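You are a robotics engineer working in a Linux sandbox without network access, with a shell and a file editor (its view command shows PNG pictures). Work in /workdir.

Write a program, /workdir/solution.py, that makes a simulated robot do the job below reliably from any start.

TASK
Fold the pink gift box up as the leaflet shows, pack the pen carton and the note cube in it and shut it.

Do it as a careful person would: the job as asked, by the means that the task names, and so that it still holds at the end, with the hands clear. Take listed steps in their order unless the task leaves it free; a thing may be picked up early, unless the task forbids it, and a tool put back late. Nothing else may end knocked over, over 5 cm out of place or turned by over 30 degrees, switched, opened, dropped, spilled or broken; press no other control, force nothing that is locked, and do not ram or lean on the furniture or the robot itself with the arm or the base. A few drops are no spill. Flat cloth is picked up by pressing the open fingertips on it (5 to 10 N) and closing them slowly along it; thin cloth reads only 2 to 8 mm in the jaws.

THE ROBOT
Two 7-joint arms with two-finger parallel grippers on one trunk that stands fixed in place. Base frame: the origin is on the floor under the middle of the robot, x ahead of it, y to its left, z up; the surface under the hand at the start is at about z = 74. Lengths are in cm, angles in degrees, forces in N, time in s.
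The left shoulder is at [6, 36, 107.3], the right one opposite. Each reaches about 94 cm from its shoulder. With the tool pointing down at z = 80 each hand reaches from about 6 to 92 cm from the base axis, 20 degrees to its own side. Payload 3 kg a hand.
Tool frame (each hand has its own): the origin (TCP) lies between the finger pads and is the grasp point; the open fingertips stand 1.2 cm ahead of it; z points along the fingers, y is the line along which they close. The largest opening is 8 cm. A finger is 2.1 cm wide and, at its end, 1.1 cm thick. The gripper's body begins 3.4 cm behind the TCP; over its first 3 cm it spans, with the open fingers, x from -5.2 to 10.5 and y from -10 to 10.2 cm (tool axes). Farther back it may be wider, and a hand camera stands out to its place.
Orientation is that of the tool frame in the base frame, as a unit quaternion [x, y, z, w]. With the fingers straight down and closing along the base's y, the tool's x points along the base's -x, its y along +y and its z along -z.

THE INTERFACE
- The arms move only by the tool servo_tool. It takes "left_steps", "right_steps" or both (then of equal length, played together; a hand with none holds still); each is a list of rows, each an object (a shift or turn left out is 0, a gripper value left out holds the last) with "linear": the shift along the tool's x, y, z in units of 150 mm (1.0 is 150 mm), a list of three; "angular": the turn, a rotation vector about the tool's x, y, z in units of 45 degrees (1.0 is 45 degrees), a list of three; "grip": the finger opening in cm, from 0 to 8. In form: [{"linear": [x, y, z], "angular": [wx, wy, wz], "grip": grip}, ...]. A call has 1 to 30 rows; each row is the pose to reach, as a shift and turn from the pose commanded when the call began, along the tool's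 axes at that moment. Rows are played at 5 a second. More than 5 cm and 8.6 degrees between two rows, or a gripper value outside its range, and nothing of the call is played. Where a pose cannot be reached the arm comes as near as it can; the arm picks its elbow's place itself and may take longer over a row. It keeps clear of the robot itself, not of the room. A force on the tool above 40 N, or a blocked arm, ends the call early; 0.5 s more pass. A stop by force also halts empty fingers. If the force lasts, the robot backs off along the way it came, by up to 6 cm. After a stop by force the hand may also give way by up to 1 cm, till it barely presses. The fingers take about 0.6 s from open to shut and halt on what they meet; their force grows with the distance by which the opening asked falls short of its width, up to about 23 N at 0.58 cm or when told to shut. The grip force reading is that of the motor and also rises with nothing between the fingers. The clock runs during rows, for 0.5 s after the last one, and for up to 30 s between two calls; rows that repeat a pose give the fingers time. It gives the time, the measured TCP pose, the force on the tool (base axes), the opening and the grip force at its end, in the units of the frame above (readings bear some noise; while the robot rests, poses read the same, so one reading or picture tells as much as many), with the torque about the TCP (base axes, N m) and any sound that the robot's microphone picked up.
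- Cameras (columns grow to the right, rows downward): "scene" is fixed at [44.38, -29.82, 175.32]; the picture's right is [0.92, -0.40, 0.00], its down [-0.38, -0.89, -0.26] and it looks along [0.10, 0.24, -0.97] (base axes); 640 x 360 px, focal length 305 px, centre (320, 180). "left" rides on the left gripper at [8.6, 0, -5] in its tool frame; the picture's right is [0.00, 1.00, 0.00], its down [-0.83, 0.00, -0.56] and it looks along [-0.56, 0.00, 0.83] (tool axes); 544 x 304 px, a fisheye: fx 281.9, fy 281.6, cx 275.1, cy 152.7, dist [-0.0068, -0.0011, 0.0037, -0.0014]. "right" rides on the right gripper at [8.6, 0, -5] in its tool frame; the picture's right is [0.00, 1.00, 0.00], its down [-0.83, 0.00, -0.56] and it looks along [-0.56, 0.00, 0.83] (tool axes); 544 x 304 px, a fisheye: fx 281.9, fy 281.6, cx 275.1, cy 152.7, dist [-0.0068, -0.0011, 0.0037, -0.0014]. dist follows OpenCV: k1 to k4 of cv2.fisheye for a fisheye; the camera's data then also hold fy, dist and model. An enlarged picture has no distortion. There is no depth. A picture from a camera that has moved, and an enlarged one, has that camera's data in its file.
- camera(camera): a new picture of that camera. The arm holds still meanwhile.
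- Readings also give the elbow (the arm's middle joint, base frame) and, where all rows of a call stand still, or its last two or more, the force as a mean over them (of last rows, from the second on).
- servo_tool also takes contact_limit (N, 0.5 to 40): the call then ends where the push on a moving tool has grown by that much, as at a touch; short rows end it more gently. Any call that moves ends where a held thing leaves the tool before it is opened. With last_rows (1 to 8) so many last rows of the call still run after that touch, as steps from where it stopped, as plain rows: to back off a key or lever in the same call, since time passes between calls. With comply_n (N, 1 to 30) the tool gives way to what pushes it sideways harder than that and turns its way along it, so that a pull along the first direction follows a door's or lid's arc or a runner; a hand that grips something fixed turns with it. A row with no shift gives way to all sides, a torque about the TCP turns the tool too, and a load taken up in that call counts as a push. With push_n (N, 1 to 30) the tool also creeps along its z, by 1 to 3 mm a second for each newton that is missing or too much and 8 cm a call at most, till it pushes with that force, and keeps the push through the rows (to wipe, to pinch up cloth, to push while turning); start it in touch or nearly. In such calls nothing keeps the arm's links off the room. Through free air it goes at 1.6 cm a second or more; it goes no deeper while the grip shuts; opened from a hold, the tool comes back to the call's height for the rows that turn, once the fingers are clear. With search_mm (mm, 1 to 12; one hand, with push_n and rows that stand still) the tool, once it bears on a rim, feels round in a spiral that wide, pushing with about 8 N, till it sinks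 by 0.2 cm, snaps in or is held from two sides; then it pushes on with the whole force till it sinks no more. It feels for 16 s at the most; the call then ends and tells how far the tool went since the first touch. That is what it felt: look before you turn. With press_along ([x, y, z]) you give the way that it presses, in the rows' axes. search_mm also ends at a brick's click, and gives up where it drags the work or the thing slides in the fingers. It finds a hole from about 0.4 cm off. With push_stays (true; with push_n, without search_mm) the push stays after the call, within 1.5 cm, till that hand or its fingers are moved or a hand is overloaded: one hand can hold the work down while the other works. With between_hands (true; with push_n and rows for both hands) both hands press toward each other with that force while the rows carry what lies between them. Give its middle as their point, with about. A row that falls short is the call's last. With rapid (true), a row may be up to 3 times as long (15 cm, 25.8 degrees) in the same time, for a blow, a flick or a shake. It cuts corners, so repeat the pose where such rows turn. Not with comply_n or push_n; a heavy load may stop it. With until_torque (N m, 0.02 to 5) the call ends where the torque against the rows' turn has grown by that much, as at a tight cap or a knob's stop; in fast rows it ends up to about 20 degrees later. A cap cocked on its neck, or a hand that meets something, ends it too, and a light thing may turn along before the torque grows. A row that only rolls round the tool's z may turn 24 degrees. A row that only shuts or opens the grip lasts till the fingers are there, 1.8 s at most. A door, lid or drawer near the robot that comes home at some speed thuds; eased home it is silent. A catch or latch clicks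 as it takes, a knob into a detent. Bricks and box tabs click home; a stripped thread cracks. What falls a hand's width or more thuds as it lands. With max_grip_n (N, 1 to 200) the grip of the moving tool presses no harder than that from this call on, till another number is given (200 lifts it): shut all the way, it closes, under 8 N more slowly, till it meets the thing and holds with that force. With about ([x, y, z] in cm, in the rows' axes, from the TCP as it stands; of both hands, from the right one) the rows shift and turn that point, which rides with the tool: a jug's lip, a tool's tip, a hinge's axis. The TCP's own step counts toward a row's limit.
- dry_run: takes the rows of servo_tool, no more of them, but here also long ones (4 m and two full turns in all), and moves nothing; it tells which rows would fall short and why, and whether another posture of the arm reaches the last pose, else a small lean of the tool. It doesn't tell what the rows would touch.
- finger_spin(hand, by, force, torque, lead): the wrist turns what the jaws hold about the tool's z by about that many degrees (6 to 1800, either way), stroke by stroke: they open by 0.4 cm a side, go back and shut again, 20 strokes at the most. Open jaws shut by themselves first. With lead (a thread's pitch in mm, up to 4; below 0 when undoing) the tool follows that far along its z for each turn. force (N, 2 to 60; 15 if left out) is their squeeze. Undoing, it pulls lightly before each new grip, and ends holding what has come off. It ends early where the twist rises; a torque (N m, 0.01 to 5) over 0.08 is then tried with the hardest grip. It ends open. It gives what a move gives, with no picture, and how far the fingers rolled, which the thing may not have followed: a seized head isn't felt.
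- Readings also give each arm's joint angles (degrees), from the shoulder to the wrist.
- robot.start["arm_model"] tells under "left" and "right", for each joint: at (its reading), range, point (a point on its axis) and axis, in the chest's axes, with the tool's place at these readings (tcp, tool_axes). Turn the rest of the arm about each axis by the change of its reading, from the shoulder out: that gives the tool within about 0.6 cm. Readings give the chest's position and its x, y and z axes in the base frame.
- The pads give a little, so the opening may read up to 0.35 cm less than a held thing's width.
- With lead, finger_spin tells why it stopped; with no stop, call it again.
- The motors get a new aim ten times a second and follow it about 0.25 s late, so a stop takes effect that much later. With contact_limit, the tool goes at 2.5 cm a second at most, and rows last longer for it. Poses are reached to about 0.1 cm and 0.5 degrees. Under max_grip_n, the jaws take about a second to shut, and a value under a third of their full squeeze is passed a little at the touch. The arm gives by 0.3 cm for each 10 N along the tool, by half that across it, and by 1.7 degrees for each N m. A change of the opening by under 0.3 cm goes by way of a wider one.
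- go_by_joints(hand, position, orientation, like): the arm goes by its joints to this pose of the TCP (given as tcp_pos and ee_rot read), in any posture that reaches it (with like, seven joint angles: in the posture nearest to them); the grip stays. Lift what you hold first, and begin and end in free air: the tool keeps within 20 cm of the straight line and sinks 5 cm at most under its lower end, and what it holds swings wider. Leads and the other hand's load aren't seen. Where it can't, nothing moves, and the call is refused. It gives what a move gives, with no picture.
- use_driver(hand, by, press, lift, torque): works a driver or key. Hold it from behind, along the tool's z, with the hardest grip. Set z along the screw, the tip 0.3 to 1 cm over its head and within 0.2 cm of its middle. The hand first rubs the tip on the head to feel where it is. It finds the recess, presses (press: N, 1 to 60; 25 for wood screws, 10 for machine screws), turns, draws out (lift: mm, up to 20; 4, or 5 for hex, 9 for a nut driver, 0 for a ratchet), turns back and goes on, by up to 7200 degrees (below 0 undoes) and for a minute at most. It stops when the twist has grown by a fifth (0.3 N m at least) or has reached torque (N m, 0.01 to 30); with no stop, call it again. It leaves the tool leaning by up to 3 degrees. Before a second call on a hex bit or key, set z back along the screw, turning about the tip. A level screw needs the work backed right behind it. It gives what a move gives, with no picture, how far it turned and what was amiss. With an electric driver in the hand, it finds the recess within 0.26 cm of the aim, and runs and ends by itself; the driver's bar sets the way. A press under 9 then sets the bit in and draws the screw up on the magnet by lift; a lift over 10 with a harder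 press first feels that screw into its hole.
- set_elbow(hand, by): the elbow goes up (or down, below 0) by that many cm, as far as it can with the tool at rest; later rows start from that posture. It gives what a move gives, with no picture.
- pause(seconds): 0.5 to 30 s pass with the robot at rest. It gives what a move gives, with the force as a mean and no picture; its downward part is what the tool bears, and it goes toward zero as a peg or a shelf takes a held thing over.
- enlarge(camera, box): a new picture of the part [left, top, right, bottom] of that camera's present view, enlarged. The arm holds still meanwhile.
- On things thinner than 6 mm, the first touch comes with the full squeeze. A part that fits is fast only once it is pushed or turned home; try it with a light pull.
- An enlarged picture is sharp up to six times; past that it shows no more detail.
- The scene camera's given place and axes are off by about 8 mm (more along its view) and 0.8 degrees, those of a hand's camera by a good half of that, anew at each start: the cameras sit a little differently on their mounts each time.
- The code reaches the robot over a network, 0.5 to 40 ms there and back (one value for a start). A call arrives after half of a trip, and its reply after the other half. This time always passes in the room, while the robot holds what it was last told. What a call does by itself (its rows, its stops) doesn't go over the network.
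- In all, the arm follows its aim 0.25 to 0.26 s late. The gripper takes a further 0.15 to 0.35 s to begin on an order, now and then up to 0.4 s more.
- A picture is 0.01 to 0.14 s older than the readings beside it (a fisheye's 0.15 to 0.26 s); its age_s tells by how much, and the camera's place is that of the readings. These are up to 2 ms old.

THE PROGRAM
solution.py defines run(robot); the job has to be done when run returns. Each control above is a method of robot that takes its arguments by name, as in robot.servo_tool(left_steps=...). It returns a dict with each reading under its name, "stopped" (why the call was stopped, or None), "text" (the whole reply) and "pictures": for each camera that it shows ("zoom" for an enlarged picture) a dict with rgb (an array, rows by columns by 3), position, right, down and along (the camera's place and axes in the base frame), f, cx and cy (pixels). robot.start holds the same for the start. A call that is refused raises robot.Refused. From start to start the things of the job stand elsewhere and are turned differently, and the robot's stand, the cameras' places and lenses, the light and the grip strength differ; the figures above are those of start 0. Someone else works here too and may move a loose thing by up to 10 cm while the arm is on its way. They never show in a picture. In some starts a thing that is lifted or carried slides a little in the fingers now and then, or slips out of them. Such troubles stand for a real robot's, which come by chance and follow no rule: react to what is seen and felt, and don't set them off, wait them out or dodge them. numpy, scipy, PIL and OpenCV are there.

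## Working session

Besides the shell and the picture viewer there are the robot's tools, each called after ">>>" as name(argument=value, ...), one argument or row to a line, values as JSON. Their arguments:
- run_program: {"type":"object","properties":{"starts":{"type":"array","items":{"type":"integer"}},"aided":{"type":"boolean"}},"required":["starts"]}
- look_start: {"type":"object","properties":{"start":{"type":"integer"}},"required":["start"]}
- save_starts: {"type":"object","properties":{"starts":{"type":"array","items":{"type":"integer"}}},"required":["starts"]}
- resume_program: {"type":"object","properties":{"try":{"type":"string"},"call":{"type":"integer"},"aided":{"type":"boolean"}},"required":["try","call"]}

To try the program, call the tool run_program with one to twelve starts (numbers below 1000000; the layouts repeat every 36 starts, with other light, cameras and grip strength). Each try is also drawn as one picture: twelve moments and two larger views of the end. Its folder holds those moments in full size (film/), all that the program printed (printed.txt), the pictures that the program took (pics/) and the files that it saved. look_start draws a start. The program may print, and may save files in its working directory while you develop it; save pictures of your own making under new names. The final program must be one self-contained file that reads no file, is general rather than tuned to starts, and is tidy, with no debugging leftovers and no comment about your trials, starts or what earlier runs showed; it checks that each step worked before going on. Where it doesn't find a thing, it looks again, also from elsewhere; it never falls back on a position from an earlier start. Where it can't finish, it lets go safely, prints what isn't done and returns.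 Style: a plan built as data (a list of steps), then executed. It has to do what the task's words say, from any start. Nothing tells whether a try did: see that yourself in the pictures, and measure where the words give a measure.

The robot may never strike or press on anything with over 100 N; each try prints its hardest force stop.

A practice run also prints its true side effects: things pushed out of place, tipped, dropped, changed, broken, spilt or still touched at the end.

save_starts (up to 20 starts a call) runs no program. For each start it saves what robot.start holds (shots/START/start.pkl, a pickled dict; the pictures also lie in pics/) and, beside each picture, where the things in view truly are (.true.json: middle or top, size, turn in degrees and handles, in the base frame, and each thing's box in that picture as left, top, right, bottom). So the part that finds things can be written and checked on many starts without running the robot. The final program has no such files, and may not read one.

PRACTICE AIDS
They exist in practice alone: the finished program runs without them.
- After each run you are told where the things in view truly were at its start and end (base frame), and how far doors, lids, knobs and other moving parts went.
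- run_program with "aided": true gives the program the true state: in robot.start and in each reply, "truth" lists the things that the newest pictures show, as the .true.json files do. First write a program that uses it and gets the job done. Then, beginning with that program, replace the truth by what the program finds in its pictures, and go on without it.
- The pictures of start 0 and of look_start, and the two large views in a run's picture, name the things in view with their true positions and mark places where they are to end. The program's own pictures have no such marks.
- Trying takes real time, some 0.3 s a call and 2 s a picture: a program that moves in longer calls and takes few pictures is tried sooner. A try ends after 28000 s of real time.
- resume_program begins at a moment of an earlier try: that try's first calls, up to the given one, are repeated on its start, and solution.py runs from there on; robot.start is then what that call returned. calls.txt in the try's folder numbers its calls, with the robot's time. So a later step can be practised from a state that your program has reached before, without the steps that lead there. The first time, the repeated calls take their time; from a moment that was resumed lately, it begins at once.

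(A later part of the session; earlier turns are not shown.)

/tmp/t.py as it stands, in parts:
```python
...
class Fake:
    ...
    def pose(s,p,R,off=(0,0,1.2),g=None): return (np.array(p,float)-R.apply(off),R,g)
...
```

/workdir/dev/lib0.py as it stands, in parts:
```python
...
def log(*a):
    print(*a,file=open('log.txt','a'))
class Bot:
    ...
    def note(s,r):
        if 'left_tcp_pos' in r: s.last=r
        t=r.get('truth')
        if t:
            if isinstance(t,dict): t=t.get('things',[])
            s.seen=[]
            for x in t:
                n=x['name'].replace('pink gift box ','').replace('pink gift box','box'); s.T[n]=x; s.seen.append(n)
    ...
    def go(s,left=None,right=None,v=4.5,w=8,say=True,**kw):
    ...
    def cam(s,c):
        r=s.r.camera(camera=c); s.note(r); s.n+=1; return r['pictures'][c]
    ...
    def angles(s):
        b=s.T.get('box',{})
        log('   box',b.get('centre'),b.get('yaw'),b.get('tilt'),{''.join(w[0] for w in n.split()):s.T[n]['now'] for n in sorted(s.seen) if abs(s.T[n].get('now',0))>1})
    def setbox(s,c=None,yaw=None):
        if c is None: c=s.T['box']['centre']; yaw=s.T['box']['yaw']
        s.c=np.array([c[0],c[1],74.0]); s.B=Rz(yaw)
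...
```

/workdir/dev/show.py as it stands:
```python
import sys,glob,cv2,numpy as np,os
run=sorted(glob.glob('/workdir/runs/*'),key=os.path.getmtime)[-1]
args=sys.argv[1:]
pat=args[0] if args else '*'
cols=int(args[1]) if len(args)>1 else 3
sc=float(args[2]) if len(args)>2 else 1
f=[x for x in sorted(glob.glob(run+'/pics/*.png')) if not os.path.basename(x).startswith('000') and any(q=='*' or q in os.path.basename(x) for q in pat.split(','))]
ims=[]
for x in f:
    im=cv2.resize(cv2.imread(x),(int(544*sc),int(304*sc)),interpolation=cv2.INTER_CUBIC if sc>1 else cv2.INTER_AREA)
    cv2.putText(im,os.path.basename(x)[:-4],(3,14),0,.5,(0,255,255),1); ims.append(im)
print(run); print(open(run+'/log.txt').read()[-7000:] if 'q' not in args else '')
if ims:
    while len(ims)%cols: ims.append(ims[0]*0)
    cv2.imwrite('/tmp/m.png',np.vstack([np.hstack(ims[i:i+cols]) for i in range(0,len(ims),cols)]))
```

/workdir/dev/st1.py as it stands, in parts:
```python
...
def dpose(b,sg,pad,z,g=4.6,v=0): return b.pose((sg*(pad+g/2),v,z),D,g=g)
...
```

>>> resume_program(
  try="022_start8",
  call=18,
  aided=true,
)

```text
start 8: the program ran to its end; ended at 192 s after 56 calls; force stops 0; side effects: desk set flap is still touched; desk set left side is still touched; desk set left inner is still touched; picture: runs/030_start8/film.png
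truly, at the start (base frame, cm): pink gift box middle [44.5, 6.1, 74.1], turned -93.0 degrees; pen carton middle [66.5, 27.7, 74.8], turned -132.0 degrees; pink gift box inside top [44.9, 6.1, 74.3], turned -93.0 degrees; note cube middle [40.2, -30.6, 75.2], turned 105.0 degrees; pink gift box right back ear middle [52.4, -6.4, 74.1], turned to 0.0 degrees (shut 90.0, open 0.0); pink gift box right inner wall middle [43.6, -12.6, 74.1], turned to 0.0 degrees (shut 90.0, open 0.0); pink gift box right lid wing middle [61.3, -5.5, 74.1], turned to 0.0 degrees (shut 90.0, open 0.0); pink gift box right wall top middle [43.7, -9.6, 74.1], turned to 0.0 degrees (shut 90.0, open 0.0); pink gift box right outer wall middle [43.9, -6.5, 74.1], turned to -0.0 degrees (shut 90.0, open 0.0); pink gift box left inner wall middle [45.5, 24.8, 74.1], turned to 0.0 degrees (shut 90.0, open 0.0); pink gift box left back ear middle [53.6, 17.8, 74.1], turned to 0.0 degrees (shut 90.0, open 0.0); pink gift box left wall top middle [45.3, 21.8, 74.1], turned to 0.0 degrees (shut 90.0, open 0.0); pink gift box back wall middle [53.2, 5.7, 74.1], turned to -0.0 degrees (shut 90.0, open 0.0); pink gift box left lid wing middle [62.3, 15.9, 74.1], turned to 0.0 degrees (shut 90.0, open 0.0); pink gift box left outer wall middle [45.2, 18.7, 74.1], turned to -0.0 degrees (shut 90.0, open 0.0); pink gift box lid middle [61.7, 5.3, 74.1], turned to -0.0 degrees (shut 90.0, open 0.0)
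truly, at the end (base frame, cm): pink gift box middle [41.9, 3.5, 74.1], turned -93.0 degrees; pen carton middle [66.5, 27.7, 74.8], turned -132.0 degrees; pink gift box inside top [42.3, 3.5, 74.3], turned -93.0 degrees; note cube middle [40.2, -30.6, 75.2], turned 105.0 degrees; pink gift box left inner wall middle [42.3, 11.2, 78.0], turned to 65.4 degrees (shut 90.0, open 0.0); pink gift box left outer wall middle [42.4, 13.5, 76.9], turned to 85.8 degrees (shut 90.0, open 0.0); pink gift box left wall top middle [42.4, 13.4, 79.8], turned to 72.9 degrees (shut 90.0, open 0.0); pink gift box left front ear middle [38.9, 13.2, 77.0], turned to 88.9 degrees (shut 90.0, open 0.0); pink gift box tuck flap middle [47.0, 3.3, 93.5], turned to 1.5 degrees (shut 90.0, open 0.0); pink gift box front wall middle [35.8, 3.8, 76.9], turned to 85.1 degrees (shut 90.0, open 0.0); pink gift box left lid wing middle [48.0, 14.0, 85.5], turned to 0.1 degrees (shut 90.0, open 0.0); pink gift box right lid wing middle [46.9, -7.4, 85.5], turned to 0.2 degrees (shut 90.0, open 0.0); pink gift box back wall middle [47.8, 3.3, 76.9], turned to 91.1 degrees (shut 90.0, open 0.0); pink gift box lid middle [47.5, 3.3, 85.4], turned to 1.5 degrees (shut 90.0, open 0.0); pink gift box right back ear middle [47.3, -8.8, 76.8], turned to -1.0 degrees (shut 90.0, open 0.0); pink gift box right front ear middle [35.2, -8.3, 76.8], turned to -1.0 degrees (shut 90.0, open 0.0)
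truly, parts that move: pink gift box right back ear turns from 90 (shut) to 0 (open) degrees: 0 at the start, -4.4 to 0.2 on the way, -1 at the end; pink gift box right inner wall turns from 90 (shut) to 0 (open) degrees: 0 at the start, 0 to 0.4 on the way, 0.3 at the end; pink gift box right lid wing turns from 90 (shut) to 0 (open) degrees: 0 at the start, 0 to 0.2 on the way, 0.2 at the end; pink gift box right wall top turns from 90 (shut) to 0 (open) degrees: 0 at the start, -0.4 to 0 on the way, -0.4 at the end; pink gift box right outer wall turns from 90 (shut) to 0 (open) degrees: -0 at the start, -0 to 0.7 on the way, 0.6 at the end; pink gift box left inner wall turns from 90 (shut) to 0 (open) degrees: 0 at the start, 0 to 78 on the way, 65.4 at the end; pink gift box left back ear turns from 90 (shut) to 0 (open) degrees: 0 at the start, -1.4 to 107.3 on the way, 89.3 at the end; pink gift box left wall top turns from 90 (shut) to 0 (open) degrees: 0 at the start, 0 to 96.2 on the way, 72.9 at the end
```

```bash
cd /workdir; python3 dev/show.py 'left' 2 1
```

```text
/workdir/runs/030_start8
#1 r tip=[ 7.52 -7.06  2.38] e=0.04 F=[ 0.7  1.3 -1.2] g=0.26
   box [42.7, 2.9, 74.2] -91.0 0 {'fw': 59.8}
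#4 l tip=[-6.17  8.89  0.57] e=0.00 F=[-0.5 -0.4  0. ] g=3.02 TOUCH
#5 l tip=[-6.1   9.02  0.53] e=0.77 F=[-4.4 -5.9 22. ] g=3.02
#6 r tip=[ 7.7   0.81 12.71] e=0.21 F=[ 4.6 -0.4 -3.2] g=0.26
   box [45.6, 2.7, 79.3] -91.0 57 {'bw': 55.5, 'fw': 53.9, 'l': 1.9}
#10 r tip=[ 7.55 -4.67  2.44] e=0.09 F=[1.7 0.5 2.4] g=0.26
   box [42.5, 2.8, 74.2] -91.0 0 {'bw': 21.9, 'fw': 119.6}
#12 l tip=[-7.29 -3.53  4.96] e=0.25 F=[-0.6  0.2  1.4] g=0.0
#13 r tip=[18.71  0.07  9.81] e=0.30 F=[ 0.6 -0.2 -0.1] g=7.05
   box [42.5, 2.8, 74.1] -91.0 0 {'bw': 21.8, 'fw': 118.8}
#14 l tip=[-7.24 -1.89  3.72] e=0.45 F=[-2.2 -2.7 10.8] g=0.0
   box [42.5, 2.8, 74.1] -91.0 0 {'bw': 21.7, 'fw': 140.2, 'lfe': -5.8, 'rfe': -5.8}
#16 r tip=[18.58  0.97  0.53] e=0.00 F=[ 0.  -0.7  0.9] g=7.06 TOUCH
#17 r tip=[18.57  0.97  0.48] e=0.75 F=[ 1.  -2.5 24.3] g=7.05
   box [42.6, 2.8, 74.1] -92.0 0 {'bw': 21.7, 'fw': 139.5, 'lfe': -7.8, 'rfe': -7.8}
#18 l tip=[-7.89 10.21 16.14] e=0.28 F=[ 0.2  0.6 -0.2] g=0.0
   box [42.6, 2.8, 74.2] -92.0 0 {'bw': 21.7, 'fw': 82.3, 'rfe': -1.1}
#20 l tip=[ 0.25 -9.93 11.22] e=0.44 F=[0.8 1.1 1.4] g=0.0
   box [42.5, 2.8, 74.2] -91.0 0 {'bw': 136.4, 'fw': 82.3, 'lfe': -1.1, 'l': 13.9, 'rbe': -1.6, 'rfe': -1.1, 'tf': 2.6}
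#21 l tip=[-2.76 17.21 24.28] e=0.42 F=[ 0.2 -0.3  0.2] g=0.0
   box [42.5, 2.8, 74.2] -91.0 0 {'bw': 79.8, 'fw': 82.3, 'lbe': -1.1, 'l': 1.4, 'rbe': -1.1, 'tf': 1.5}
#23 l tip=[-23.79  -5.92  12.34] e=0.41 F=[-0.5 -0.2  0.6] g=0.0 r tip=[13.91 -5.96 11.95] e=0.11 F=[ 0.1  0.  -0.9] g=5.04
   J right [-63.8, 11.7, 98.5, 156.7, -26.0, 27.5, -29.8]
#24 r tip=[ 5.15 -6.29  2.47] e=0.19 F=[ 0.8 -0.1  1. ] g=5.04
#25 r tip=[ 5.13 -6.28  2.49] e=0.18 F=[ 0.2 -0.5 -0.1] g=0.25
#26 r tip=[ 5.22 -6.03  2.49] e=0.22 F=[-1.1 -2.3  5.5] g=0.26
   box [42.4, 2.8, 74.1] -91.0 0 {'bw': 78.6, 'fw': 87.9, 'l': 1.1, 'rbe': -1.1}
#27 l tip=[-11.28  -0.88   1.85] e=0.30 F=[-1.8  0.8  0.3] g=3.0
   box [42.5, 2.7, 74.1] -91.0 0 {'bw': 77.8, 'fw': 87.9, 'lbe': -1.4, 'lfe': 71.8, 'rbe': -1.1}
#29 l tip=[-10.76   1.96   2.25] e=0.34 F=[-3.8 -0.1 -0.4] g=2.21
   box [42.6, 2.5, 74.4] -92.0 2 {'bw': 88.1, 'fw': 89.8, 'lbe': 72.3, 'lfe': 35.3, 'rbe': -1.1}
#31 l tip=[-8.82  0.48  2.08] e=0.40 F=[-7.4  3.2 -0.5] g=5.36
   box [42.6, 2.3, 74.2] -92.0 0 {'bw': 79.5, 'fw': 88.0, 'lbe': 107.3, 'lfe': 114.5, 'rbe': -1.1}
#32 l tip=[-24.75  -3.52   4.3 ] e=0.39 F=[0.8 0.  0.3] g=0.0
   box [42.4, 2.7, 74.2] -91.0 0 {'bw': 76.0, 'fw': 87.9, 'lbe': 60.9, 'lfe': 65.5, 'rbe': -1.1}
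#34 l tip=[-20.96  -3.25   1.34] e=0.36 F=[-4.9  0.9 -0.2] g=0.0
   box [42.7, 2.5, 76.2] -91.0 20 {'bw': 73.8, 'fw': 67.9, 'lbe': 60.8, 'lfe': 65.3, 'low': 1.1, 'rbe': -1.1}
#35 r tip=[ 5.24 -6.59  2.32] e=0.15 F=[1.3 0.4 5.9] g=0.25
   box [42.4, 2.6, 74.1] -91.0 0 {'bw': 73.3, 'fw': 72.8, 'lbe': 60.8, 'lfe': 65.3, 'liw': 4.7, 'low': 10.0, 'lwt': 5.4}
#36 l tip=[-10.76  -3.14   9.76] e=0.43 F=[-0.7 -0.8 -0.2] g=0.0
   box [42.3, 2.6, 74.2] -91.0 0 {'bw': 66.9, 'fw': 72.7, 'lbe': 86.1, 'lfe': 86.8, 'liw': 7.1, 'low': 82.5, 'lwt': 8.0}
#39 r tip=[ 5.24 -6.04  2.41] e=0.14 F=[ 2.5 -0.2  4.3] g=0.26
   box [42.2, 2.6, 74.2] -90.0 0 {'bw': 66.0, 'fw': 88.0, 'lbe': 85.3, 'lfe': 88.6, 'liw': 4.8, 'low': 81.0, 'lwt': 5.4}
#40 l tip=[-8.61 -0.83  7.24] e=0.61 F=[-0.8 -0.1  2.7] g=4.57
   box [42.2, 2.5, 74.1] -91.0 0 {'bw': 66.2, 'fw': 88.2, 'lbe': 98.1, 'lfe': 89.7, 'liw': 28.3, 'low': 90.2, 'lwt': 47.2}
#41 r tip=[ 6.3  17.83 17.96] e=0.26 F=[ 0.1 -1.1 -0.2] g=0.01
   box [42.2, 2.4, 74.1] -91.0 0 {'bw': 66.2, 'fw': 85.5, 'lbe': 93.6, 'lfe': 89.2, 'liw': 31.7, 'low': 87.9, 'lwt': 47.7, 'tf': 1.4}
#42 r tip=[ 6.44  6.62 20.  ] e=0.06 F=[ 0.1 -0.3 -0.5] g=0.01
   box [42.1, 2.3, 74.1] -92.0 0 {'bw': 91.0, 'fw': 85.1, 'lbe': 89.4, 'lfe': 89.2, 'liw': 28.7, 'low': 87.5, 'lwt': 51.0, 'l': 2.4, 'tf': 1.5}
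#44 l tip=[-8.41 -0.91  5.85] e=0.39 F=[-0.5 -0.2  2.3] g=4.58
   box [42.0, 2.3, 74.1] -92.0 0 {'bw': 91.2, 'fw': 85.0, 'lbe': 89.4, 'lfe': 89.2, 'liw': 29.4, 'low': 87.7, 'lwt': 66.9, 'l': 2.2, 'tf': 1.5}
#45 l tip=[-8.28 -0.9   5.16] e=0.49 F=[-0.3 -0.1  2.1] g=4.58
   box [42.0, 2.3, 74.1] -92.0 0 {'bw': 91.3, 'fw': 85.0, 'lbe': 89.5, 'lfe': 89.4, 'liw': 29.2, 'low': 89.2, 'lwt': 76.2, 'l': 2.0, 'tf': 1.5}
#46 l tip=[-8.27 -0.88  4.32] e=0.47 F=[0.7 0.6 1.8] g=4.58
   box [42.0, 2.3, 74.1] -92.0 0 {'bw': 91.3, 'fw': 85.0, 'lbe': 89.7, 'lfe': 89.7, 'liw': 28.6, 'low': 90.1, 'lwt': 88.8, 'l': 1.9, 'tf': 1.5}
#47 l tip=[-8.46 -0.95  2.91] e=0.39 F=[0.3 0.3 2.9] g=4.62
   box [42.0, 2.6, 74.1] -92.0 0 {'bw': 91.3, 'fw': 85.4, 'lbe': 89.6, 'lfe': 89.6, 'liw': 37.6, 'low': 90.0, 'lwt': 96.2, 'l': 1.7, 'tf': 1.5}
#49 l tip=[-9.19 -0.94  2.98] e=0.00 F=[-0.7  0.5  2.7] g=1.71 stopped in row 7 (left hand): the held thing left the tool; the commanded pose is now the measured one
   box [42.2, 2.7, 74.2] -91.0 0 {'bw': 91.4, 'fw': 85.6, 'lbe': 89.5, 'lfe': 89.4, 'liw': 75.8, 'low': 89.2, 'lwt': 87.7, 'l': 2.6, 'tf': 1.5}
#50 l tip=[-9.3  -0.91  2.86] e=0.33 F=[ 1.1 -0.6  7.3] g=1.75
   box [42.1, 2.8, 74.1] -92.0 0 {'bw': 91.4, 'fw': 85.3, 'lbe': 89.7, 'lfe': 89.8, 'liw': 78.0, 'low': 90.2, 'lwt': 85.2, 'l': 2.3, 'tf': 1.5}
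#52 l tip=[-9.3  -0.92  2.93] e=0.38 F=[-0.8 -0.6  0.6] g=3.96
   box [41.9, 3.5, 74.1] -93.0 0 {'bw': 91.1, 'fw': 85.1, 'lbe': 89.3, 'lfe': 88.9, 'liw': 65.4, 'low': 85.8, 'lwt': 72.9, 'l': 1.5, 'tf': 1.5}
```

View /tmp/m.png

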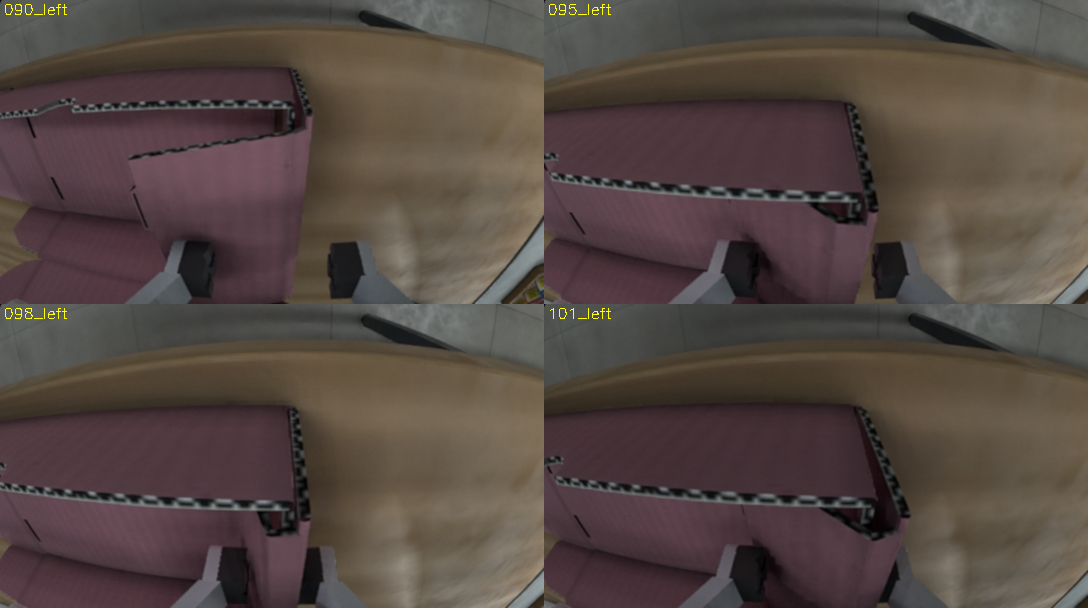

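```bash
cd /workdir; tail -12 runs/030_start8/calls.txt; cat dev/st1.py - <<'E' | dev/mk.sh
def run(robot):
    b=Bot(robot); b.setbox([42.0,2.6,0],-92); sg=-1; W='left'
    b.go(**{W:[dpose(b,sg,10.5-g,2.6,g,v=-1) for g in(4,3.5,3,3,3)]}); b.angles()
    b.go(**{W:[dpose(b,sg,7.4,1.1,3,v=-1)]},v=.3,contact_limit=10); b.angles()
    b.go(**{W:[b.pose((sg*9.2,-1,1.1),D,g=0)]*8}); b.angles(); log(b.last['text'][-400:],b.last['left_gripper_force']); b.cam(W)
    b.note(robot.pause(seconds=3)); b.angles(); log(b.last['left_finger_gap'])
    b.go(**{W:[b.pose((sg*9.49,-1,1.8),D,g=0)]*8}); b.angles();  log(b.last['text'][-400:],b.last['left_gripper_force']); b.cam(W)
    b.go(**{W:[b.pose((sg*9.49,-1,1.4),D,g=3)]*5}); b.angles(); b.cam(W)
E
```

```text
63 180.6 s servo_tool
64 180.6 s camera
65 182.0 s servo_tool
66 183.2 s servo_tool
67 184.1 s servo_tool
68 185.4 s servo_tool
69 185.5 s camera
70 187.3 s servo_tool
71 189.1 s servo_tool
72 189.1 s camera
73 191.9 s servo_tool
74 191.9 s camera
```

```bash
cd /workdir && ls dev && wc -l dev/*.py solution.py && cat dev/lib0.py
```

```text
geo.py
ik.py
lib0.py
mk.sh
show.py
st1.py
util.py
   62 dev/geo.py
   32 dev/ik.py
  117 dev/lib0.py
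   15 dev/show.py
  188 dev/st1.py
   25 dev/util.py
  313 solution.py
  752 total
import cv2, json, numpy as np, os
from scipy.spatial.transform import Rotation as Rot, Slerp
np.set_printoptions(precision=2,suppress=True,linewidth=200)
def unit(v):
    v=np.asarray(v,float); return v/np.linalg.norm(v)
def frame(z,x=None,y=None):
    z=unit(z)
    if x is not None:
        x=np.asarray(x,float); x=unit(x-z*(x@z)); y=np.cross(z,x)
    else:
        y=np.asarray(y,float); y=unit(y-z*(y@z)); x=np.cross(y,z)
    return Rot.from_matrix(np.stack([x,y,z],1))
DOWN=Rot.from_quat([0,1,0,0])
def Rx(a): return Rot.from_euler('x',a,degrees=True)
def Ry(a): return Rot.from_euler('y',a,degrees=True)
def Rz(a): return Rot.from_euler('z',a,degrees=True)
def split(h,R):
    z=R.apply([0,0,1]); ax=np.cross([0,0,-1],z); n=np.linalg.norm(ax)
    t=ax/n*np.degrees(np.arctan2(n,-z[2])) if n>1e-9 else np.zeros(3)
    x=(Rot.from_rotvec(-t,degrees=True)*R).apply([1,0,0]); psi=np.degrees(np.arctan2(x[1],-x[0]))
    lo=-125 if h=='left' else -235
    return np.array([t[0],t[1],(psi-lo)%360+lo])
def join(a): return Rot.from_rotvec([a[0],a[1],0],degrees=True)*Rz(-a[2])*DOWN
def log(*a):
    print(*a,file=open('log.txt','a'))
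class Bot:
    def __init__(s,robot):
        s.r=robot; s.last=robot.start; s.n=0; s.T={}; s.off={'left':(0,0,1.2),'right':(0,0,1.2)}; s.B=Rz(0); s.c=np.zeros(3)
        s.cmd={h:s.meas(h) for h in ('left','right')}
        s.note(robot.start)
    def note(s,r):
        if 'left_tcp_pos' in r: s.last=r
        t=r.get('truth')
        if t:
            if isinstance(t,dict): t=t.get('things',[])
            s.seen=[]
            for x in t:
                n=x['name'].replace('pink gift box ','').replace('pink gift box','box'); s.T[n]=x; s.seen.append(n)
    def meas(s,h):
        return np.array(s.last[h+'_tcp_pos']),Rot.from_quat(s.last[h+'_ee_rot'])
    def path(s,h,wps,v,w):
        p,R=s.cmd[h]; out=[]
        for wp in wps:
            q=p if wp[0] is None else np.asarray(wp[0],float); Q=R if len(wp)<2 or wp[1] is None else wp[1]
            g=wp[2] if len(wp)>2 else None
            a,c=split(h,R),split(h,Q); d=c-a
            n=max(1,int(np.ceil(max(np.linalg.norm(q-p)/v,np.linalg.norm(d)/w)-1e-6)))
            while True:
                Rs=[join(a+d*k/n) for k in range(n+1)]
                if max((x.inv()*y).magnitude() for x,y in zip(Rs,Rs[1:]))<np.radians(8.5): break
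                n+=1
            for k in range(1,n+1): out.append((p+(q-p)*k/n,Rs[k],g))
            p,R=q,Q
        return out
    def go(s,left=None,right=None,v=4.5,w=8,say=True,**kw):
        P={h:s.path(h,x,v,w) for h,x in (('left',left),('right',right)) if x}
        n=max(len(x) for x in P.values())
        for x in P.values(): x+= [x[-1]]*(n-len(x))
        for i in range(0,n,30):
            a={}
            for h,x in P.items():
                p,R=s.cmd[h]; rows=[]
                for q,Q,g in x[i:i+30]:
                    row={'linear':(R.inv().apply(q-p)/15).tolist(),'angular':((R.inv()*Q).as_rotvec(degrees=True)/45).tolist()}
                    if g is not None: row['grip']=float(g)
                    rows.append(row)
                a[h+'_steps']=rows
            r=s.r.servo_tool(**a,**kw); s.note(r); s.n+=1
            for h,x in P.items():
                s.cmd[h]=x[i:i+30][-1][:2]
                short='short by' in r['text'] or 'approached' in r['text']
                if r['stopped'] or short or 'push_n' in kw or 'comply_n' in kw: s.cmd[h]=s.meas(h)
            if say or r['stopped'] or short:
                msg=[l[:110] for l in r['text'].split('\n') if not l.startswith(('time_s','left_','right_','chest','left joints','right joints','stops so far'))]
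                msg=['TOUCH' if 'as much as was asked' in m else m for m in msg]
                log(f"#{s.n}",*[f"{h[0]} tip={s.tip(h,s.off[h])} e={np.linalg.norm(s.meas(h)[0]-s.cmd[h][0]):.2f} F={s.B.inv().apply(r[h+'_contact_force']).round(1)} g={r[h+'_finger_gap']}" for h in P],*msg)
            if 'passed its limit' in r['text']: raise SystemExit
            if r['stopped'] or short: return r
        return r
    def cam(s,c):
        r=s.r.camera(camera=c); s.note(r); s.n+=1; return r['pictures'][c]
    def zoom(s,c,box):
        r=s.r.enlarge(camera=c,box=[int(b) for b in box]); s.note(r); s.n+=1; return r['pictures']['zoom']
    def zoomat(s,c,P,size,pic=None):
        p=pic or s.r.start['pictures'][c]
        d=np.array(P)-p['position']; z=d@p['along']; u=p['cx']+p['f']*(d@p['right'])/z; v=p['cy']+p['f']*(d@p['down'])/z
        h=p['f']*size/z/2; w=h*16/9
        return s.zoom(c,[max(0,u-w),max(0,v-h),min(640,u+w),min(360,v+h)])
    def angles(s):
        b=s.T.get('box',{})
        log('   box',b.get('centre'),b.get('yaw'),b.get('tilt'),{''.join(w[0] for w in n.split()):s.T[n]['now'] for n in sorted(s.seen) if abs(s.T[n].get('now',0))>1})
    def setbox(s,c=None,yaw=None):
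        if c is None: c=s.T['box']['centre']; yaw=s.T['box']['yaw']
        s.c=np.array([c[0],c[1],74.0]); s.B=Rz(yaw)
    def P(s,u,v,z): return s.c+s.B.apply([u,v,z])
    def pose(s,p,R,off=(0,0,1.2),g=None):
        Q=s.B*R
        return (s.P(*p)-Q.apply(off),Q,g)
    def tip(s,h,off=(0,0,1.2)):
        p,R=s.meas(h); return s.B.inv().apply(p+R.apply(off)-s.c)
    def rel(s,h,d,g=None):
        return (s.cmd[h][0]+s.B.apply(d),None,g)
    def jump(s,h,pose,like=None):
        kw={'like':[float(x) for x in like]} if like is not None else {}
        r=s.r.go_by_joints(hand=h,position=[float(x) for x in pose[0]],orientation=[float(x) for x in pose[1].as_quat()],**kw)
        s.note(r); s.n+=1; s.cmd[h]=s.meas(h); log(f'#{s.n} jump',h,r[h+'_joint angles'],r['stopped'] or '')
    def press(s,h,p,R,g,depth=.35):
        s.go(**{h:[s.pose((p[0],p[1],p[2]+4),R,g=g),s.pose((p[0],p[1],p[2]+1.2),R)]},say=False)
        s.go(**{h:[s.pose((p[0],p[1],p[2]-1),R)]},v=.4,contact_limit=3,say=False)
        s.go(**{h:[s.rel(h,(0,0,-depth))]*3})
    def J(s,h): log('   J',h,s.last[h+'_joint angles'])
def cs(a): return np.cos(np.radians(a)),np.sin(np.radians(a))
D=frame([0,0,-1],x=[0,-1,0])
def side(sg,pit):
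    c,s=cs(pit); return frame([-sg*c,0,-s],x=[0,0,1])
def front(pit):
    c,s=cs(pit); return frame([0,c,-s],x=[0,0,1])
```

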